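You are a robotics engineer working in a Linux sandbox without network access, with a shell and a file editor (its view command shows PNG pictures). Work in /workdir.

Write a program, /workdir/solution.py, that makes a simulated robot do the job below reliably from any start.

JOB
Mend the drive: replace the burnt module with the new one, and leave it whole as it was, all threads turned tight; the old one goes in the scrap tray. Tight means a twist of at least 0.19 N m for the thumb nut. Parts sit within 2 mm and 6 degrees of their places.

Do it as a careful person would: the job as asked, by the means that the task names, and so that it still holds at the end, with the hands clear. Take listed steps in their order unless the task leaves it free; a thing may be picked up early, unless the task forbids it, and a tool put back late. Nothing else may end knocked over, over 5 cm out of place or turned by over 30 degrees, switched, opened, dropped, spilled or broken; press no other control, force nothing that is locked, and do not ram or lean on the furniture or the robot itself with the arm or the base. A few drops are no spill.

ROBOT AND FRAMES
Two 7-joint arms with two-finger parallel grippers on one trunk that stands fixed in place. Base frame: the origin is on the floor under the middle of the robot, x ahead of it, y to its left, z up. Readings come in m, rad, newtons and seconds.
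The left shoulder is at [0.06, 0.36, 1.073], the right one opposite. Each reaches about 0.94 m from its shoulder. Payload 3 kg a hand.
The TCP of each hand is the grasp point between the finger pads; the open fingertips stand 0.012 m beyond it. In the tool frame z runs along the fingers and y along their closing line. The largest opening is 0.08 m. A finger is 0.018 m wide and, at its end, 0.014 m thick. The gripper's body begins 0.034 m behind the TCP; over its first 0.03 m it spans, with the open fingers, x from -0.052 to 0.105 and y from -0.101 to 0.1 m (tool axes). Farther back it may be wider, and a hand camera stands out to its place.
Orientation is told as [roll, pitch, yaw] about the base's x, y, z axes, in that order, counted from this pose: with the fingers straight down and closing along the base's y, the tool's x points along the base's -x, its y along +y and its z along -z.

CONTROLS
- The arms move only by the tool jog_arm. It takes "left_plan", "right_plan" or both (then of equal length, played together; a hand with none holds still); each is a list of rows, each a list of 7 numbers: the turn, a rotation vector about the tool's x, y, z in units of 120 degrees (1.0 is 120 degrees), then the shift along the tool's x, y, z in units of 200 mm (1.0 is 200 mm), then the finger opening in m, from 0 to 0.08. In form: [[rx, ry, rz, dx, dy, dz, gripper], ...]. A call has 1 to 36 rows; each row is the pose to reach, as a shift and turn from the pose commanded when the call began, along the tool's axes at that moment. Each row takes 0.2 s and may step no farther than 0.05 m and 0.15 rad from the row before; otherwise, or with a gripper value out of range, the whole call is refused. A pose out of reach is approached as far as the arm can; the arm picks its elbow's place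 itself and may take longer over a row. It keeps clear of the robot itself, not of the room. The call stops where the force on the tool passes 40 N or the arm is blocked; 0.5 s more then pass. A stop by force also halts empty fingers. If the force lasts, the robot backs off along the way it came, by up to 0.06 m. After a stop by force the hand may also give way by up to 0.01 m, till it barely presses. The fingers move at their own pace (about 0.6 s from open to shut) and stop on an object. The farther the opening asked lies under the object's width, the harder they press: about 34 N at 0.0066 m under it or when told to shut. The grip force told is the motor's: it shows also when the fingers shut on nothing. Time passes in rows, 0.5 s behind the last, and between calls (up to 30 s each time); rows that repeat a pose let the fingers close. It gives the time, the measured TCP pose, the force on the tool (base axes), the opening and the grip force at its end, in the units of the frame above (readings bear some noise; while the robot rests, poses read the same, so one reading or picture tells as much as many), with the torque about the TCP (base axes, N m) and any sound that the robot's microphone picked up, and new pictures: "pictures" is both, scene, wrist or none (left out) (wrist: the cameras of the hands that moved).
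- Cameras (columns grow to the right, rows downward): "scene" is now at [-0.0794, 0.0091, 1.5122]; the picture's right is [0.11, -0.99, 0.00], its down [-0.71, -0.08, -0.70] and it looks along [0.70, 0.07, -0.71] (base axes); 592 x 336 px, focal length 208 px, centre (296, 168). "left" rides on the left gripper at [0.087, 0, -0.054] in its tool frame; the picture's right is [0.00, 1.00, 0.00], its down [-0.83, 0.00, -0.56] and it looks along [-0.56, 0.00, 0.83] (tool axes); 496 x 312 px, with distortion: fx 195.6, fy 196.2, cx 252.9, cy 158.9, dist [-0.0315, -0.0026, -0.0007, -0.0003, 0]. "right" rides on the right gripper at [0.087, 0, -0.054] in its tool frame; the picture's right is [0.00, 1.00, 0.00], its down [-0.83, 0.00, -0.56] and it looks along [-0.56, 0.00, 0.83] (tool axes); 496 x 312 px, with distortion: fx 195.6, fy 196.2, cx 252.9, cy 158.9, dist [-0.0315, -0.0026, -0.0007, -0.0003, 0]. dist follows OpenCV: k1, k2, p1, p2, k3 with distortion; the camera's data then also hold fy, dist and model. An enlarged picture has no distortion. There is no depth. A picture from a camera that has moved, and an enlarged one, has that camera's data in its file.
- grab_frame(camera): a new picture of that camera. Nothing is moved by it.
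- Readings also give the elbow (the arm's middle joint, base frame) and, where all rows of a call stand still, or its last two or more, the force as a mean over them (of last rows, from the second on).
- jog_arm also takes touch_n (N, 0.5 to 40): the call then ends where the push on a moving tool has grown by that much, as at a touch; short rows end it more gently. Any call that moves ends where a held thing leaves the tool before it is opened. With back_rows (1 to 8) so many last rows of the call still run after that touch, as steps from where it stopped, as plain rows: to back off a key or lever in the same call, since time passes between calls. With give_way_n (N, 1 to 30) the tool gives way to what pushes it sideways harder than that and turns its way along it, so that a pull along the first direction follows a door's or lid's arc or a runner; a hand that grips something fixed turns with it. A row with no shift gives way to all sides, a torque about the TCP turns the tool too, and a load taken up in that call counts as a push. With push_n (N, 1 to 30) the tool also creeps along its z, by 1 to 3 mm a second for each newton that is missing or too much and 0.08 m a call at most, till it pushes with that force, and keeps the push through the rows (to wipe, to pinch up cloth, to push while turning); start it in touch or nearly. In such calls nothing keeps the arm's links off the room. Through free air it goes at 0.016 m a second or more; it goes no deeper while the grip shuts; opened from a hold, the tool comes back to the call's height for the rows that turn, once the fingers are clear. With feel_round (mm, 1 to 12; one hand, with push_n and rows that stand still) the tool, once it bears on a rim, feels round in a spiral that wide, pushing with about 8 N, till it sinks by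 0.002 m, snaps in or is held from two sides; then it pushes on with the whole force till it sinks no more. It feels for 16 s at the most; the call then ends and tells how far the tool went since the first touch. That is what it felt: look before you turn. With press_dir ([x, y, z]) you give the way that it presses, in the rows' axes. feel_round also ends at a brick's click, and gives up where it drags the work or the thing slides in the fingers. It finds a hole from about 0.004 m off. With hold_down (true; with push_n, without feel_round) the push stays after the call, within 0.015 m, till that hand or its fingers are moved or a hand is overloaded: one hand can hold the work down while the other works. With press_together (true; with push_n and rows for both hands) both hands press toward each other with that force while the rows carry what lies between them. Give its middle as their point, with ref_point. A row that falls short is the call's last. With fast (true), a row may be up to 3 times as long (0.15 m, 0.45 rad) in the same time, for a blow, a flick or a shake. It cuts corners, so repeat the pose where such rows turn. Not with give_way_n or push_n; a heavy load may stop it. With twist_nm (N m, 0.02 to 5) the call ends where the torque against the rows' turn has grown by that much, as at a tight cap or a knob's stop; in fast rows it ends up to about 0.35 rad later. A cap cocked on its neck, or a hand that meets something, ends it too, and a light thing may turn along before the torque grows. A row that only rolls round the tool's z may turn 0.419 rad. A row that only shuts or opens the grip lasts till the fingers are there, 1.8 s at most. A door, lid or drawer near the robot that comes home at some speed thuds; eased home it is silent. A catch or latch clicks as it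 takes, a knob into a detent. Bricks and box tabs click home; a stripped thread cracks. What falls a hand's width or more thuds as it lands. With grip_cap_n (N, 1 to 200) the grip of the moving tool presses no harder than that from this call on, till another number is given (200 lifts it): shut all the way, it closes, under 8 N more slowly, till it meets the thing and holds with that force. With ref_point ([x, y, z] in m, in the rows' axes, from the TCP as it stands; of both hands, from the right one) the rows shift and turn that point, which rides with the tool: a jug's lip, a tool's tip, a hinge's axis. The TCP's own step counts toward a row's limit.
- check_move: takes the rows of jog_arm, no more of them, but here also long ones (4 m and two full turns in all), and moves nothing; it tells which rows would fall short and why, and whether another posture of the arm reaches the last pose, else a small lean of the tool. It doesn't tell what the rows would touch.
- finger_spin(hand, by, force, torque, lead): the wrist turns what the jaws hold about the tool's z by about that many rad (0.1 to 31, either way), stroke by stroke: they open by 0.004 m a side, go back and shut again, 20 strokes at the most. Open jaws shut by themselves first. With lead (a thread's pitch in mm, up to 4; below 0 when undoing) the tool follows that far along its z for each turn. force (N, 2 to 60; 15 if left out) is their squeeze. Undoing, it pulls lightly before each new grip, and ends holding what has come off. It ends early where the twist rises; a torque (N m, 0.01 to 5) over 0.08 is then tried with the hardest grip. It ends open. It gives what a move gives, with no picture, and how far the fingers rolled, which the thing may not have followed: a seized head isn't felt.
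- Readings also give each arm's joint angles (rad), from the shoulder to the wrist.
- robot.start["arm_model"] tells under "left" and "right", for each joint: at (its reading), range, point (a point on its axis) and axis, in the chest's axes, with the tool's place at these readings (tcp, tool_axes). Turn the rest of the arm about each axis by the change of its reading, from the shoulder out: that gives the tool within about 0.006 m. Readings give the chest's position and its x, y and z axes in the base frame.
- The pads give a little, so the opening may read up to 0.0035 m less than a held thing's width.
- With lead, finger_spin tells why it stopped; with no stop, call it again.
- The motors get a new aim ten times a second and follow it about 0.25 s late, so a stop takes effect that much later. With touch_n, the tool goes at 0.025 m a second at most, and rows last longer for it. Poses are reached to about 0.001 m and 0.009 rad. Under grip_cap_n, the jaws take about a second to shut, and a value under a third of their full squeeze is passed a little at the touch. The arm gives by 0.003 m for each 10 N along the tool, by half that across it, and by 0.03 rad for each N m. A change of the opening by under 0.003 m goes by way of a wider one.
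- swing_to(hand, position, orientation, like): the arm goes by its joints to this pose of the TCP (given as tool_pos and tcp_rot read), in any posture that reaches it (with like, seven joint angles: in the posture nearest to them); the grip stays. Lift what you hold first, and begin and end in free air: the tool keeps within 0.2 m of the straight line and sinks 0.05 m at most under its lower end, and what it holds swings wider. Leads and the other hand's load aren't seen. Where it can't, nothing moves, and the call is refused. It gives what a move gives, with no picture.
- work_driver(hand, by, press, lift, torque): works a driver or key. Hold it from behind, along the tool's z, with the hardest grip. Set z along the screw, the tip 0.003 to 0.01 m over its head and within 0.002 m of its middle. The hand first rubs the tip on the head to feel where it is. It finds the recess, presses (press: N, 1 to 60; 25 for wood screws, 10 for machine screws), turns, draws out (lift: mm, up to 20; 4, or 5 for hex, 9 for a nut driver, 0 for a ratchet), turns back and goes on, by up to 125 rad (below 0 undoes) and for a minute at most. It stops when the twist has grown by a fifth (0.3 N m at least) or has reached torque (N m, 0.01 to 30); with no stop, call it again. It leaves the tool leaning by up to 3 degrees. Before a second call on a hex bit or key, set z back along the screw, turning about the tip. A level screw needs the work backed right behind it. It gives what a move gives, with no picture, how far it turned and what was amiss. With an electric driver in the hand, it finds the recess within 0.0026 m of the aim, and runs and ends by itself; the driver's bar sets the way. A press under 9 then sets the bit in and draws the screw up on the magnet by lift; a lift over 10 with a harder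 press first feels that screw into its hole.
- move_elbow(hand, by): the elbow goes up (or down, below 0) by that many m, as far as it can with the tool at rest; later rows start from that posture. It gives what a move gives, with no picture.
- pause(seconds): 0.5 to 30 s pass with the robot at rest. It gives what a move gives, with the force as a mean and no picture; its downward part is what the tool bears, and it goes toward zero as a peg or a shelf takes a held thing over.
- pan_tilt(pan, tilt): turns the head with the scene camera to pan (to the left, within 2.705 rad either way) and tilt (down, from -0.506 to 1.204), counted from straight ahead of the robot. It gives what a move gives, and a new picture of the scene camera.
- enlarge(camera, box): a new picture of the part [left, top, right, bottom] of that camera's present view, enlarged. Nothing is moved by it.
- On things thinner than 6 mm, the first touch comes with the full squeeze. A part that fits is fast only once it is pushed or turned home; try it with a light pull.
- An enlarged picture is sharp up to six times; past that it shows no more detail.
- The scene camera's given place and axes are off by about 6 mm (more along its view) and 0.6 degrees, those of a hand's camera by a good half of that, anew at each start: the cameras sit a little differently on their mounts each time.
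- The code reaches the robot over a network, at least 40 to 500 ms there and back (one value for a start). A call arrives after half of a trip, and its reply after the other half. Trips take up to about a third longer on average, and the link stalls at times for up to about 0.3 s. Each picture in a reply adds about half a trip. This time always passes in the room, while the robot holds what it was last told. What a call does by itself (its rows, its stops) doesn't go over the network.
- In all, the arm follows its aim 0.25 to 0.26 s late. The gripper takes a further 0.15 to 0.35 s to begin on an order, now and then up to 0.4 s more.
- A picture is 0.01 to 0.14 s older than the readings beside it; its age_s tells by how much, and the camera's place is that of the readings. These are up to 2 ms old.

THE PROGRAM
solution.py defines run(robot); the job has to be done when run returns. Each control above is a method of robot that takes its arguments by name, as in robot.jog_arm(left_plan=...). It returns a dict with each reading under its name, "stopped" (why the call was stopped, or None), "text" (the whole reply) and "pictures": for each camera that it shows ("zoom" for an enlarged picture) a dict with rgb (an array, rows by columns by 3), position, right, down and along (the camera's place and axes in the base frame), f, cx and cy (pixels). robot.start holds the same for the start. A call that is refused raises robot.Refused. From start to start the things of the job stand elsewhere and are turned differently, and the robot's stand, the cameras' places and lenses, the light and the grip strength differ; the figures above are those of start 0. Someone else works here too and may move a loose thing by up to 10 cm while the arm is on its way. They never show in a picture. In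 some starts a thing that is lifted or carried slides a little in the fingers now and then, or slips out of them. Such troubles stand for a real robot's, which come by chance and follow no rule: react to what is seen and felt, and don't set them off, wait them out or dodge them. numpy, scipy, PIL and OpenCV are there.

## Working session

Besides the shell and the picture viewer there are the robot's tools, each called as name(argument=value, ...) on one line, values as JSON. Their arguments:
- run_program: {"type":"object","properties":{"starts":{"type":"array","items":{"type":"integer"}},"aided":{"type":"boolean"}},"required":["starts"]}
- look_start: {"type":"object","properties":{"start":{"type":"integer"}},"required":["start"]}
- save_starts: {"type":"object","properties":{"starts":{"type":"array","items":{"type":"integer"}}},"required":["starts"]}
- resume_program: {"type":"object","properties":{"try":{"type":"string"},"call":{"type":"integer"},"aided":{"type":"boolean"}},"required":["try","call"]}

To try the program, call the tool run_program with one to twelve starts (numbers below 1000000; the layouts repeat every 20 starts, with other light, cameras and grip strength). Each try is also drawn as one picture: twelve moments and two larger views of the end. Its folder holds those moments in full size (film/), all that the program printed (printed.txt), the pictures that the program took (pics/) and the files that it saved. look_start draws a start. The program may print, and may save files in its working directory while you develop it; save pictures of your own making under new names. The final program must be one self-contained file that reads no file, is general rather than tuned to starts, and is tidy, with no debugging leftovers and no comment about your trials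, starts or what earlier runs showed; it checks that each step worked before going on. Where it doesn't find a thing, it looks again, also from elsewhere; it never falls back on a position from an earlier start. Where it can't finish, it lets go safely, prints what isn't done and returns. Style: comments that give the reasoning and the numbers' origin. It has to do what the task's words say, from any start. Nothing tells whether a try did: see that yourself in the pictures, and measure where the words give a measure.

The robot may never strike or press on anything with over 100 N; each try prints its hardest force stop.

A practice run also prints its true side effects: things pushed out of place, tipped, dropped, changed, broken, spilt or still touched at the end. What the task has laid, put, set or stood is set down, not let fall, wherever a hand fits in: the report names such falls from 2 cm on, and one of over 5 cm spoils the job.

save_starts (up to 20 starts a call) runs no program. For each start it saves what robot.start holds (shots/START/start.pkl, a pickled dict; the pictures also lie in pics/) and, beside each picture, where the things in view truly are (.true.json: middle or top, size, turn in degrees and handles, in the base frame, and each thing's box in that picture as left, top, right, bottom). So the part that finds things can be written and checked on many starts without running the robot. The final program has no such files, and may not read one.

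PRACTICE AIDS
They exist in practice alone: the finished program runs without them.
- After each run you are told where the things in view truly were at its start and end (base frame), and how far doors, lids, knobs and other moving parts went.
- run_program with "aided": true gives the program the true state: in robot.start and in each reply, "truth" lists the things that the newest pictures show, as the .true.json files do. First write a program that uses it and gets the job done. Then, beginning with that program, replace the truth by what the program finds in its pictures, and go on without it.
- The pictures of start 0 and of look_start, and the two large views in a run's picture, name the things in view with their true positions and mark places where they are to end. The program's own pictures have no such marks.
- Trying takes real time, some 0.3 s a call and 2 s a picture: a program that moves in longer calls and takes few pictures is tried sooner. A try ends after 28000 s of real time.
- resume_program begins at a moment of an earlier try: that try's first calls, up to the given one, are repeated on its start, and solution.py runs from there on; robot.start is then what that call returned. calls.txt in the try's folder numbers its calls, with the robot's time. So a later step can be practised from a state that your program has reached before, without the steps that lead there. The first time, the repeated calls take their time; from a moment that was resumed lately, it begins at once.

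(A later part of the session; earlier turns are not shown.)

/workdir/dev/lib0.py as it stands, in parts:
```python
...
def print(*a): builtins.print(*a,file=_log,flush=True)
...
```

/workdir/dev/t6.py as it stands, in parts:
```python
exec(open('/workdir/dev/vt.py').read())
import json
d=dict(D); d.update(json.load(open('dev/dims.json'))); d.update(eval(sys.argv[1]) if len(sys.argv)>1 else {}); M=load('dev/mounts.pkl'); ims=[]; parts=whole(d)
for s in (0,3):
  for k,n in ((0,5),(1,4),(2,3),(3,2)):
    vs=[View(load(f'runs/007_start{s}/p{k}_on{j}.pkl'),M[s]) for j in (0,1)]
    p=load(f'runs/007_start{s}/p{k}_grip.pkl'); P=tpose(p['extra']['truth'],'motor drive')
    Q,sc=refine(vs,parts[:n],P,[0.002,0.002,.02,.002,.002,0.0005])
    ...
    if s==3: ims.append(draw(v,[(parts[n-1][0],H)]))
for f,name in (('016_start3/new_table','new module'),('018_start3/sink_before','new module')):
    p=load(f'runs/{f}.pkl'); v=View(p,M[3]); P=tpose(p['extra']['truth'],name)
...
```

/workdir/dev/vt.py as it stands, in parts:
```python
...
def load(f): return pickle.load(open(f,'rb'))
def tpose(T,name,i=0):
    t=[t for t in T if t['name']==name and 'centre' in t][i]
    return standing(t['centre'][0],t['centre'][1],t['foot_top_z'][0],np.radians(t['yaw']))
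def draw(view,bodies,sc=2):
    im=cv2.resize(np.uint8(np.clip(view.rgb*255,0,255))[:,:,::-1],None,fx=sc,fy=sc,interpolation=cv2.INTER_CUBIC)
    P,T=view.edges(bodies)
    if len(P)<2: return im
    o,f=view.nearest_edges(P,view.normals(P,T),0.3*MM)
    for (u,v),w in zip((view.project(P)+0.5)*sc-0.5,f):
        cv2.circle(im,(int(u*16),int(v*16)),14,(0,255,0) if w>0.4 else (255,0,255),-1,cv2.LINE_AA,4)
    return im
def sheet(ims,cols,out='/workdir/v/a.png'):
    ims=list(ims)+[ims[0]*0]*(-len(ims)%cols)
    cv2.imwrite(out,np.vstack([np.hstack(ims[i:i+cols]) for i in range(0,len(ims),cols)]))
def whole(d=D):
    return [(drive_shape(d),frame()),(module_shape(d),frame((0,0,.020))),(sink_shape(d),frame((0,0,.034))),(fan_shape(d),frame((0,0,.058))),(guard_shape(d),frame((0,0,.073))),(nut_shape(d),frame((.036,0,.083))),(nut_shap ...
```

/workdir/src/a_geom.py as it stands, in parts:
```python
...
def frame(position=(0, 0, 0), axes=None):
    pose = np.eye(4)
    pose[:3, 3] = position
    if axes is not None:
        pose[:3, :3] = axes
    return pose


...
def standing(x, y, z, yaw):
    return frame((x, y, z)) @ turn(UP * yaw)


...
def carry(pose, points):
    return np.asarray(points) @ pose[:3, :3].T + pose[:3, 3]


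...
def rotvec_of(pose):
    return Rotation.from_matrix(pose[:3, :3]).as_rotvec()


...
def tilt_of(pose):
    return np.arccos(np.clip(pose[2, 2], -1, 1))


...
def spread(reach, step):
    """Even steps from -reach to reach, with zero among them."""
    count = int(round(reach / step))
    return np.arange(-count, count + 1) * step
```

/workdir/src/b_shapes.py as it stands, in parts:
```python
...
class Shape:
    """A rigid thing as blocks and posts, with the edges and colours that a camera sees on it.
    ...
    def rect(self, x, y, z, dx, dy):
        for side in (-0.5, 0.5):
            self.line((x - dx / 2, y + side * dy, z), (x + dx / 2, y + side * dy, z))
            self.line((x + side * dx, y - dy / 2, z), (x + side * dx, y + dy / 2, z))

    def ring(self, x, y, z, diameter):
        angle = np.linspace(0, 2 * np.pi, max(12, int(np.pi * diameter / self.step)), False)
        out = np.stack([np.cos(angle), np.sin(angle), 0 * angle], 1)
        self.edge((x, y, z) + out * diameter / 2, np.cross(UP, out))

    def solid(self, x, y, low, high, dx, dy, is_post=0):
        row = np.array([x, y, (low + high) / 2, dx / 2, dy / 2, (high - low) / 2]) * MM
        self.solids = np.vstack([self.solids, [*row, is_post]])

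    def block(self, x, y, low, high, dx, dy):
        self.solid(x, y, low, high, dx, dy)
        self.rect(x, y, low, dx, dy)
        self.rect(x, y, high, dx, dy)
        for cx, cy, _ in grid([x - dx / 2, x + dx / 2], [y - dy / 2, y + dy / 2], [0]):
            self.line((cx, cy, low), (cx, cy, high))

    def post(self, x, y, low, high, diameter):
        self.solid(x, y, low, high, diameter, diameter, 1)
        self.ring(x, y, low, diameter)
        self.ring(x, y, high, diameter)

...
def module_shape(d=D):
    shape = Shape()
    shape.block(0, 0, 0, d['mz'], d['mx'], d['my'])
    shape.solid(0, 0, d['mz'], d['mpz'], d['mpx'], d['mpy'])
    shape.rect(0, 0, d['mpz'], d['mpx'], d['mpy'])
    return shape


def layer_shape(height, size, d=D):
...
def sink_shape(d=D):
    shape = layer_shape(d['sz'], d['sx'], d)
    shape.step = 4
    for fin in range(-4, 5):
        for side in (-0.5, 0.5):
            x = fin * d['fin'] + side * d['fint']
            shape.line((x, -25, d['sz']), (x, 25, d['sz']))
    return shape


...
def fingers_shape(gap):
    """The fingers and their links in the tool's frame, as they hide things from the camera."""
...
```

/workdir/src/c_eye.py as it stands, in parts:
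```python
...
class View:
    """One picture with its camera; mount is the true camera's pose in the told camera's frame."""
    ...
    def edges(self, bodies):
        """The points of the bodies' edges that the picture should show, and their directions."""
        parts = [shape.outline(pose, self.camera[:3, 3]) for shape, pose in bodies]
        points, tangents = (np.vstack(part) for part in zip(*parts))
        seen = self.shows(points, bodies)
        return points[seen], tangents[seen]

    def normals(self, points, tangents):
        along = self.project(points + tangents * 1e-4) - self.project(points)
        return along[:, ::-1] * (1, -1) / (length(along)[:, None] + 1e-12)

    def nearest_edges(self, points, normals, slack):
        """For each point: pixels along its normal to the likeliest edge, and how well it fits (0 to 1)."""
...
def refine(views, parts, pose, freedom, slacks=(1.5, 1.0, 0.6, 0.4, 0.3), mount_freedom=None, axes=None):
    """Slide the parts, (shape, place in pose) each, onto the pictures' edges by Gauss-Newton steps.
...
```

View /workdir/v/a.png

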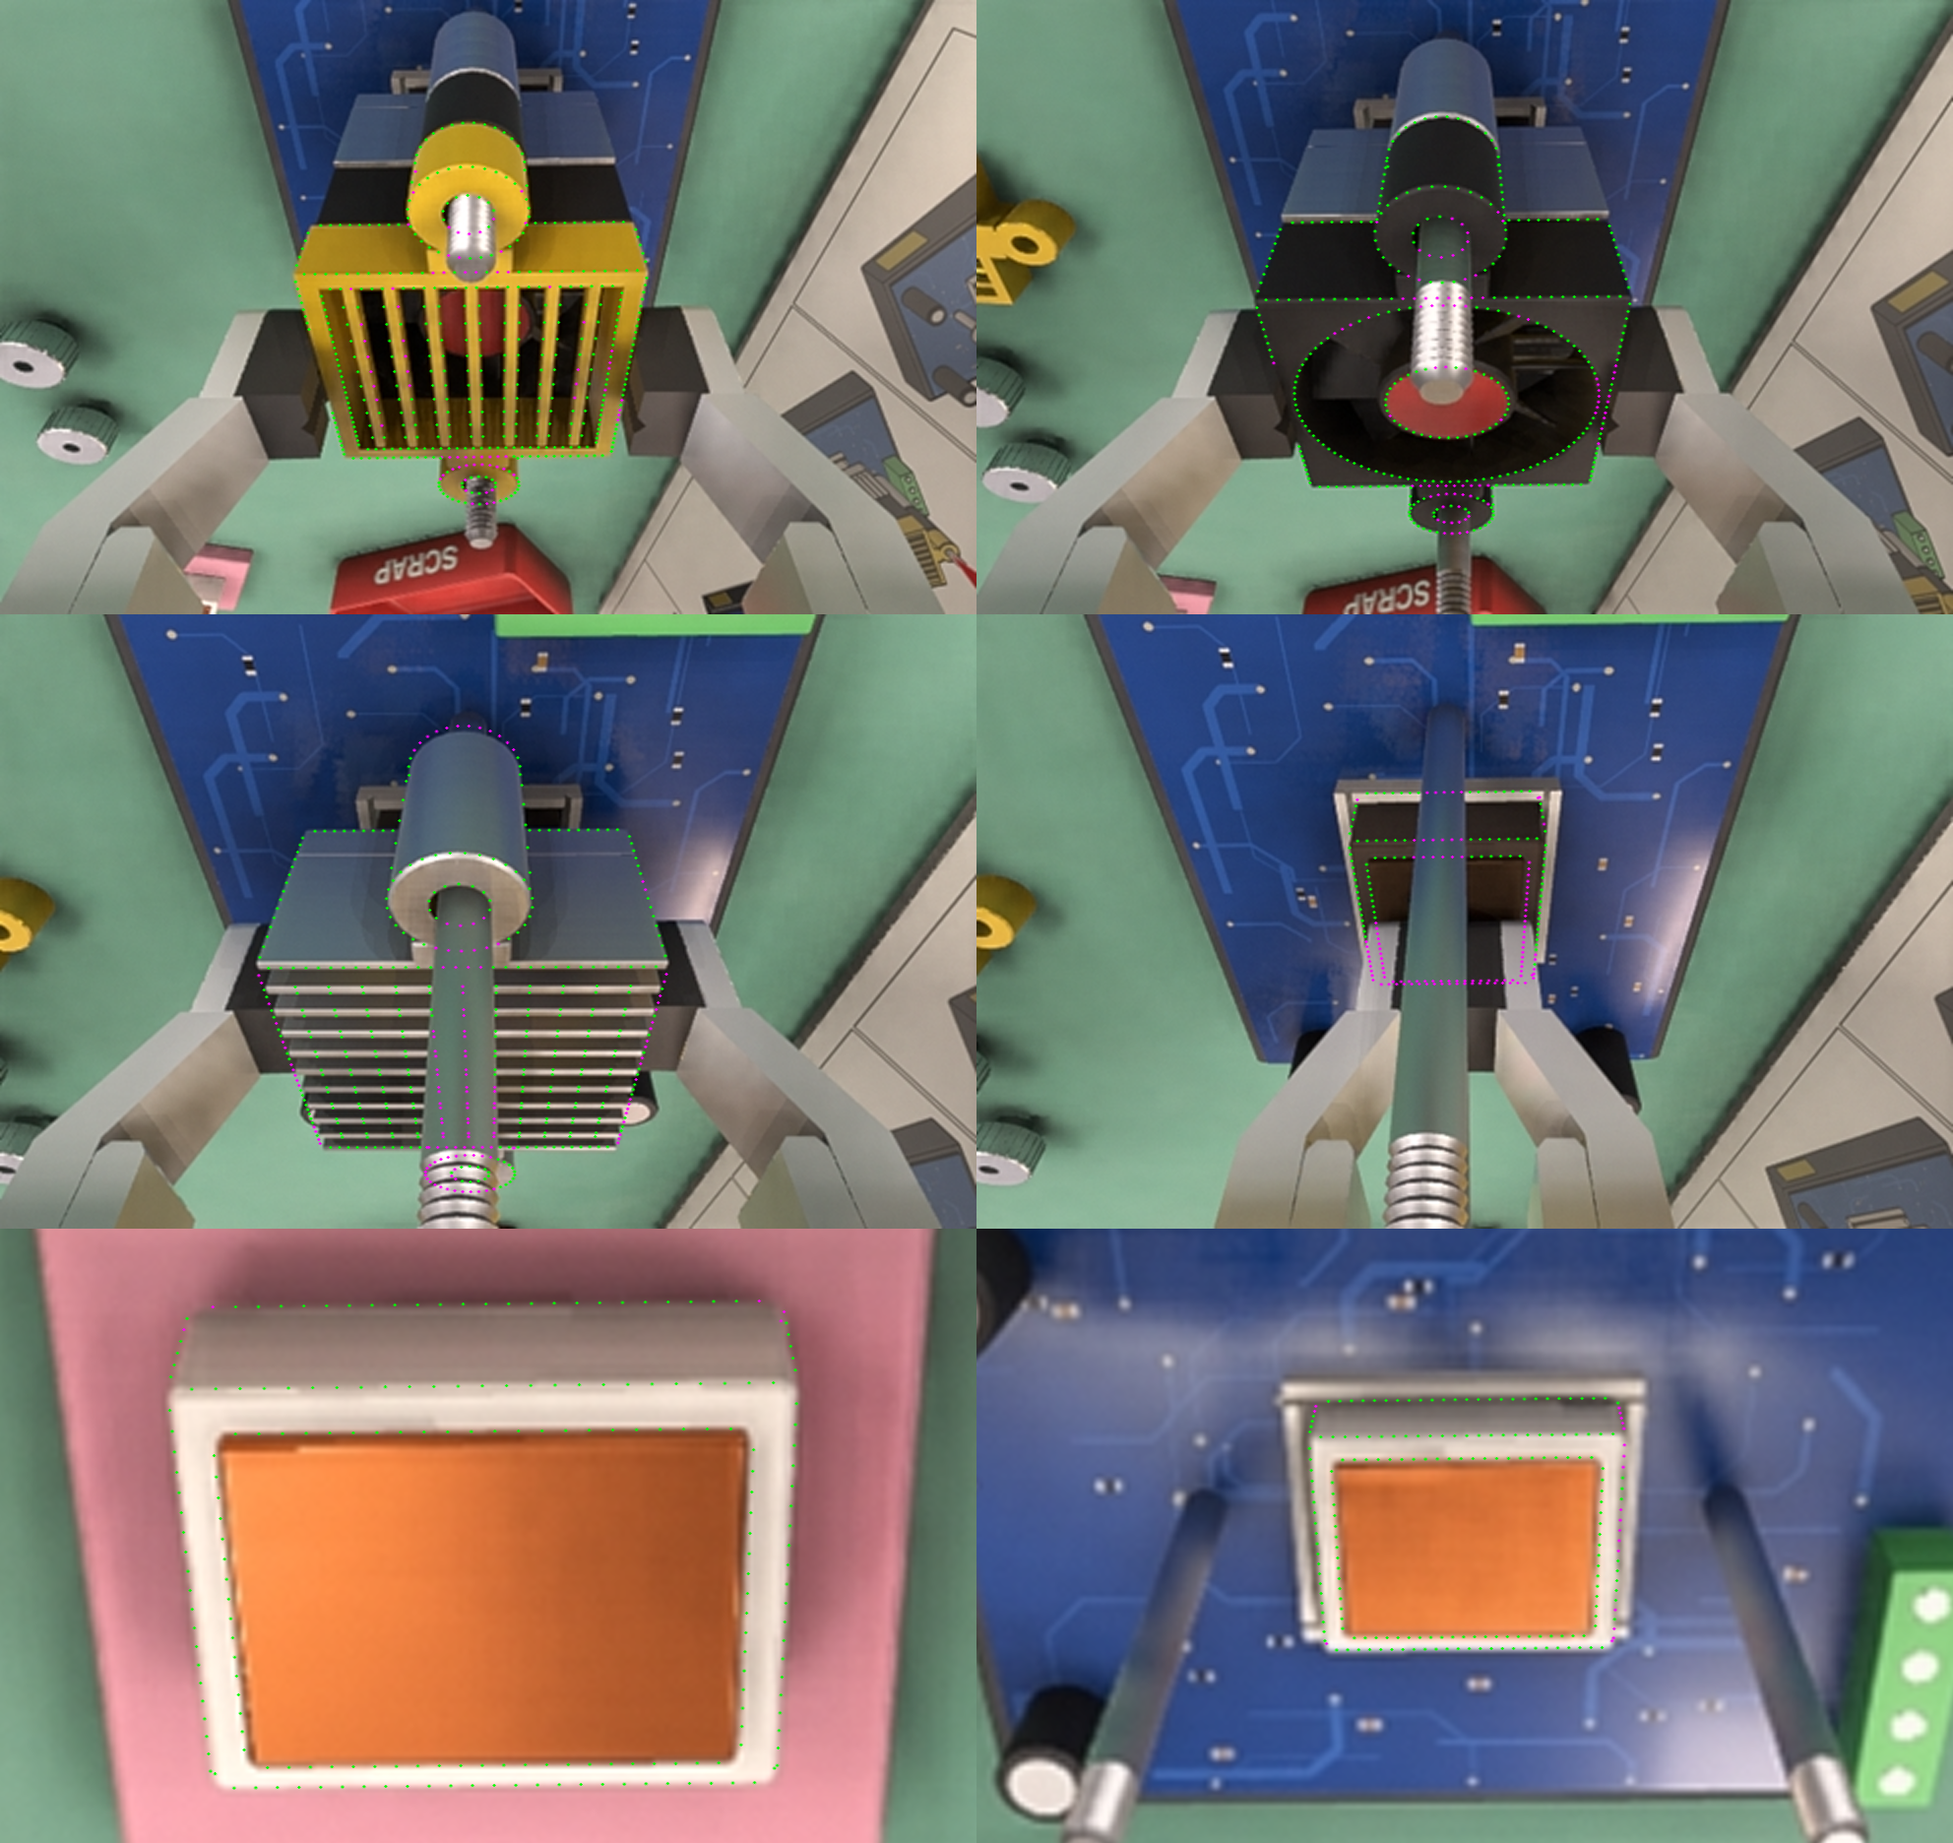

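```bash
cd /workdir; python - <<'E'
import re
s=open('src/b_shapes.py').read()
s=s.replace("""    shape = layer_shape(d['sz'], d['sx'], d)
""","""    shape = Shape()
    shape.block(0, 0, d['sl'], d['sz'], d['sx'], d['sy'])
    for side in (-1, 1):
        shape.post(36 * side, 0, d['sll'], d['slz'], d['slug'])
        shape.ring(36 * side, 0, d['slz'], d['shole'])
        shape.solid(27.5 * side, 0, 0, 24, 8, d['neck'])
""").replace("sz=24,","sz=24, sl=0, sll=0, slz=24, slug=16, shole=6.8, ml=0, mlx=40, mly=32,")
s=s.replace("""    shape.block(0, 0, 0, d['mz'], d['mx'], d['my'])""","""    shape.block(0, 0, d['ml'], d['mz'], d['mx'], d['my'])""")
open('src/b_shapes.py','w').write(s)
E
cat > dev/t7.py <<'E'
exec(open('/workdir/dev/vt.py').read())
import json
d=dict(D); d.update(json.load(open('dev/dims.json'))); M=load('dev/mounts.pkl'); parts=whole(d)
S=[]
for s in (0,3):
    k,n=2,3
    vs=[View(load(f'runs/007_start{s}/p{k}_on{j}.pkl'),M[s]) for j in (0,1)]
    p=load(f'runs/007_start{s}/p{k}_grip.pkl'); P=tpose(p['extra']['truth'],'motor drive')
    Q,sc=refine(vs,parts[:1],P,[0.002,0.002,.02,.002,.002,0.0003])
    v=View(p,M[s]); tool=frame(p['extra']['p'],p['extra']['R']); v.others=[(fingers_shape(.05),tool),(parts[0][0],Q)]
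    H,_=refine([v],[(parts[2][0],frame())],Q@parts[2][1],[.003,0,.005,0,.002,0],axes=tool); S.append((v,H))
    for v in vs: v.others=[(parts[0][0],Q)]; S.append((v,Q@parts[2][1]))
def total(sh,S,slack):
    t=0
    for v,H in S:
        P,T=v.edges([(sh,H)]); t+=(v.nearest_edges(P,v.normals(P,T),slack*MM)[1]-.3).sum()
    return t
def opt(f,S,keys):
  for slack,r,st in ((.5,1.5,.25),(.3,.5,.1),(.2,.3,.1)):
    for k in keys.split():
        vals=d[k]+spread(r,st)*(.2 if k=='fin' else 1); d[k]=round(float(vals[np.argmax([total(f({**d,k:x}),S,slack) for x in vals])]),2)
  print({k:d[k] for k in keys.split()})
d.update(fin=4.88,sx=50)
opt(sink_shape,S,'sx sy sz sl fin fint sll slz slug shole')
for v,H in S:
    H2,sc=refine([v],[(sink_shape(d),frame())],H,[.005,.05,.005,.002,.0005,.002],axes=H); print('%.2f'%sc,np.round((inv(H)@H2)[:3,3]*1e3,2),np.round(np.degrees(rotvec_of(inv(H)@H2)),2))
ims=[draw(S[3][0],[(sink_shape(d),S[3][1])])]
S=[];E=[]
for f in sorted(glob.glob('runs/017_start3/s?.pkl'))+['runs/018_start3/new_held.pkl','runs/018_start3/new_over.pkl']:
    p=load(f); v=View(p,M[3]); tool=frame(p['extra']['p'],p['extra']['R']); t=[t for t in p['extra']['truth'] if t['name']=='new module' and 'centre' in t][0]
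    P=standing(*(np.array(t['centre'])-[0,0,.007]),np.radians(t['yaw'])); v.others=[(fingers_shape(.04),tool)]
    H,sc=refine([v],[(module_shape(d),frame())],P,[.005,.05,.005,.002,.0005,.002],(2,1.5,1,.6,.4,.3),axes=tool)
    e=H[:3,:3].T@(carry(H,(0,0,.007))-t['centre']); E.append(e); print(f,'%.2f'%sc,np.round(e*1e3,1),t['tilt'],'%.1f'%np.degrees(tilt_of(H))); S.append((v,H))
e=np.median(E,0); print(e*1e3)
S=[(v,H@frame(-e*[0,1,1])) for v,H in S]
ims.append(draw(S[-2][0],[(module_shape(d),S[-2][1])]))
d.update(mpz=14,mz=12)
opt(module_shape,S,'ml mz mpz mx my mpx mpy')
ims.append(draw(S[-2][0],[(module_shape(d),S[-2][1])])); sheet(ims,2)
json.dump(d,open('dev/dims2.json','w'))
E
python dev/t7.py
```

```text
{'sx': 50.9, 'sy': 50.2, 'sz': 24.1, 'sl': 0.05, 'fin': 5.08, 'fint': 0.0, 'sll': 0.2, 'slz': 23.85, 'slug': 16.0, 'shole': 6.5}
0.79 [-0.63 -0.11  0.49] [-0.07 -0.15 -0.08]
0.74 [-0.2   0.26 -0.25] [0.15 0.84 0.05]
0.80 [-1.21  0.14  1.32] [ 0.13  0.81 -0.06]
0.76 [ 0.2  -0.01 -0.27] [ 0.51 -0.3  -0.24]
0.71 [-0.01  0.27 -0.56] [ 0.03 -0.55 -0.16]
0.79 [ 0.16 -0.49 -1.02] [ 0.05 -0.47 -0.  ]
runs/017_start3/s0.pkl 0.75 [1.1 2.  0. ] 0 1.8
runs/017_start3/s1.pkl 0.79 [0.3 1.3 0.2] 0 2.0
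runs/017_start3/s2.pkl 0.79 [0.7 1.1 0.4] 0 1.9
runs/017_start3/s3.pkl 0.79 [0.6 1.1 0.1] 0 2.1
runs/017_start3/s4.pkl 0.79 [0.7 0.7 0.2] 0 2.1
runs/017_start3/s5.pkl 0.78 [0.2 1.1 0.1] 0 1.9
runs/017_start3/s6.pkl 0.82 [-0.1  1.3  0.1] 0 1.8
runs/017_start3/s7.pkl 0.80 [ 0.1  1.3 -0. ] 0 2.0
runs/017_start3/s8.pkl 0.79 [0.8 1.1 0.4] 0 2.1
runs/018_start3/new_held.pkl 0.72 [0.9 2.  0.4] 3 1.1
runs/018_start3/new_over.pkl 0.53 [ 0.7 -3.2  1.8] 3 2.9
[0.65904515 1.09361437 0.18490346]
{'ml': 0.85, 'mz': 12.65, 'mpz': 13.35, 'mx': 39.25, 'my': 32.5, 'mpx': 34.5, 'mpy': 27.2}
```

View /workdir/v/a.png

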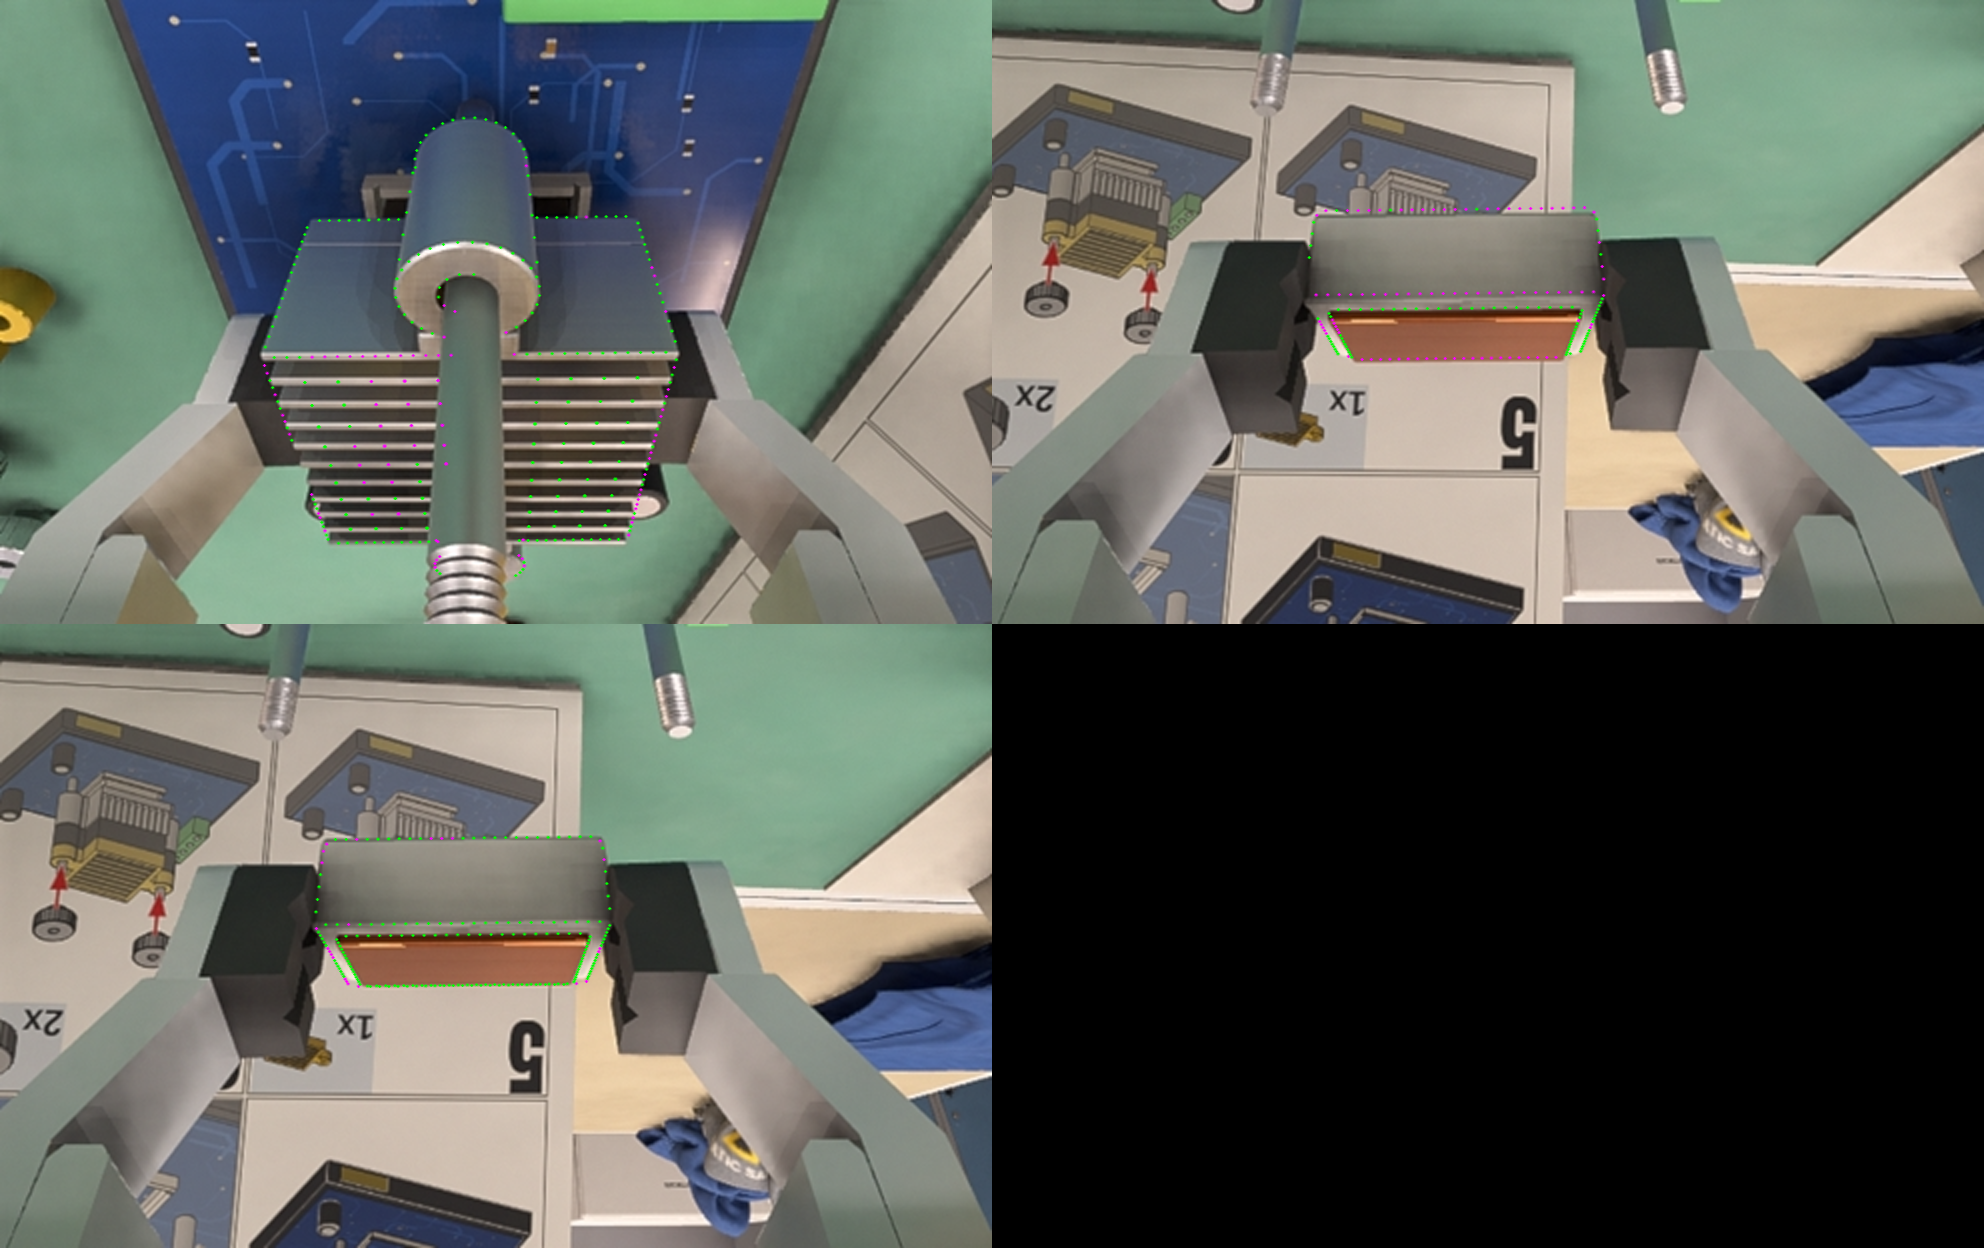

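```bash
cd /workdir; python - <<'E'
s=open('src/b_shapes.py').read()
s=s.replace("""    shape.solid(0, 0, d['mz'], d['mpz'], d['mpx'], d['mpy'])
    shape.rect(0, 0, d['mpz'], d['mpx'], d['mpy'])
""","""    shape.block(0, 0, d['mz'], d['mpz'], d['mpx'], d['mpy'])
""")
open('src/b_shapes.py','w').write(s)
E
cat > dev/t8.py <<'E'
exec(open('/workdir/dev/vt.py').read())
import json
d=dict(D); d.update(json.load(open('dev/dims.json'))); M=load('dev/mounts.pkl')
S=[]
for f in sorted(glob.glob('runs/017_start3/s?.pkl'))+['runs/018_start3/new_held.pkl','runs/016_start3/burnt_held.pkl','runs/016_start3/new_table.pkl','runs/018_start3/sink_before.pkl']:
    p=load(f); v=View(p,M[3]); tool=frame(p['extra']['p'],p['extra']['R']); t=[t for t in p['extra']['truth'] if t['name']==('burnt module' if 'burnt' in f else 'new module') and 'centre' in t][0]
    P=standing(*(np.array(t['centre'])-[0,0,.007]),np.radians(t['yaw'])); v.others=[(fingers_shape(.04),tool)]; S.append((v,P,tool,t))
for u in (dict(ml=0,mz=12,mpz=14,mx=40,my=32,mpx=34,mpy=26),dict(ml=0.3,mz=12,mpz=14,mx=39.6,my=31.8,mpx=34,mpy=26),dict(ml=0.3,mz=12.5,mpz=14,mx=39.6,my=31.8,mpx=34,mpy=26),dict(ml=0.3,mz=12,mpz=13.8,mx=39.6,my=31.6,mpx=34.2,mpy=26.2),dict(ml=0.4,mz=11.8,mpz=13.8,mx=39.8,my=31.8,mpx=34.4,mpy=26.4)):
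    d.update(u); E=[]
    for v,P,tool,t in S:
        H,sc=refine([v],[(module_shape(d),frame())],P,[.005,.05,.005,.002,.0005,.002],(2,1.5,1,.6,.4,.3),axes=tool)
        E.append([sc,*(H[:3,:3].T@(carry(H,(0,0,.007))-t['centre'])*1e3),np.degrees(rotvec_of(inv(P)@H))[0]])
    print(u); print(np.round([np.mean(E[:9],0),*E[9:]],2))
E
python dev/t8.py
```

```text
{'ml': 0, 'mz': 12, 'mpz': 14, 'mx': 40, 'my': 32, 'mpx': 34, 'mpy': 26}
[[ 0.73  0.47  0.81 -0.03 -0.63]
 [ 0.68  0.93  1.87  0.14 -3.93]
 [ 0.59  0.25  0.72  0.3  -1.42]
 [ 0.78  0.54  0.25 -0.5  -0.52]
 [ 0.76  0.26  0.    0.37  0.14]]
{'ml': 0.3, 'mz': 12, 'mpz': 14, 'mx': 39.6, 'my': 31.8, 'mpx': 34, 'mpy': 26}
[[ 0.72  0.43 -0.15  0.09 -0.06]
 [ 0.64  0.89  0.66  0.16 -2.99]
 [ 0.53  0.21 -0.49  0.54 -1.26]
 [ 0.8   0.54 -0.38  0.43 -0.77]
 [ 0.77  0.29 -0.25  0.79  0.32]]
{'ml': 0.3, 'mz': 12.5, 'mpz': 14, 'mx': 39.6, 'my': 31.8, 'mpx': 34, 'mpy': 26}
[[ 0.79  0.45  0.51 -0.14  0.05]
 [ 0.68  0.9   1.34  0.   -3.02]
 [ 0.68  0.23  0.65  0.07 -0.43]
 [ 0.78  0.54 -0.34  0.01 -0.45]
 [ 0.81  0.28 -0.26  0.57  0.33]]
{'ml': 0.3, 'mz': 12, 'mpz': 13.8, 'mx': 39.6, 'my': 31.6, 'mpx': 34.2, 'mpy': 26.2}
[[ 0.76  0.44 -0.09  0.13  0.47]
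 [ 0.7   0.9   0.69  0.21 -2.52]
 [ 0.56  0.2  -0.23  0.5  -0.57]
 [ 0.78  0.55 -0.3   0.19  0.8 ]
 [ 0.77  0.3  -0.06  0.48  0.66]]
{'ml': 0.4, 'mz': 11.8, 'mpz': 13.8, 'mx': 39.8, 'my': 31.8, 'mpx': 34.4, 'mpy': 26.4}
[[ 0.73  0.45 -0.02  0.09  0.34]
 [ 0.68  0.9   0.9   0.18 -2.73]
 [ 0.61  0.21  0.    0.38 -0.1 ]
 [ 0.75  0.57  0.04 -0.25  0.51]
 [ 0.74  0.31  0.5  -0.44  0.74]]
```

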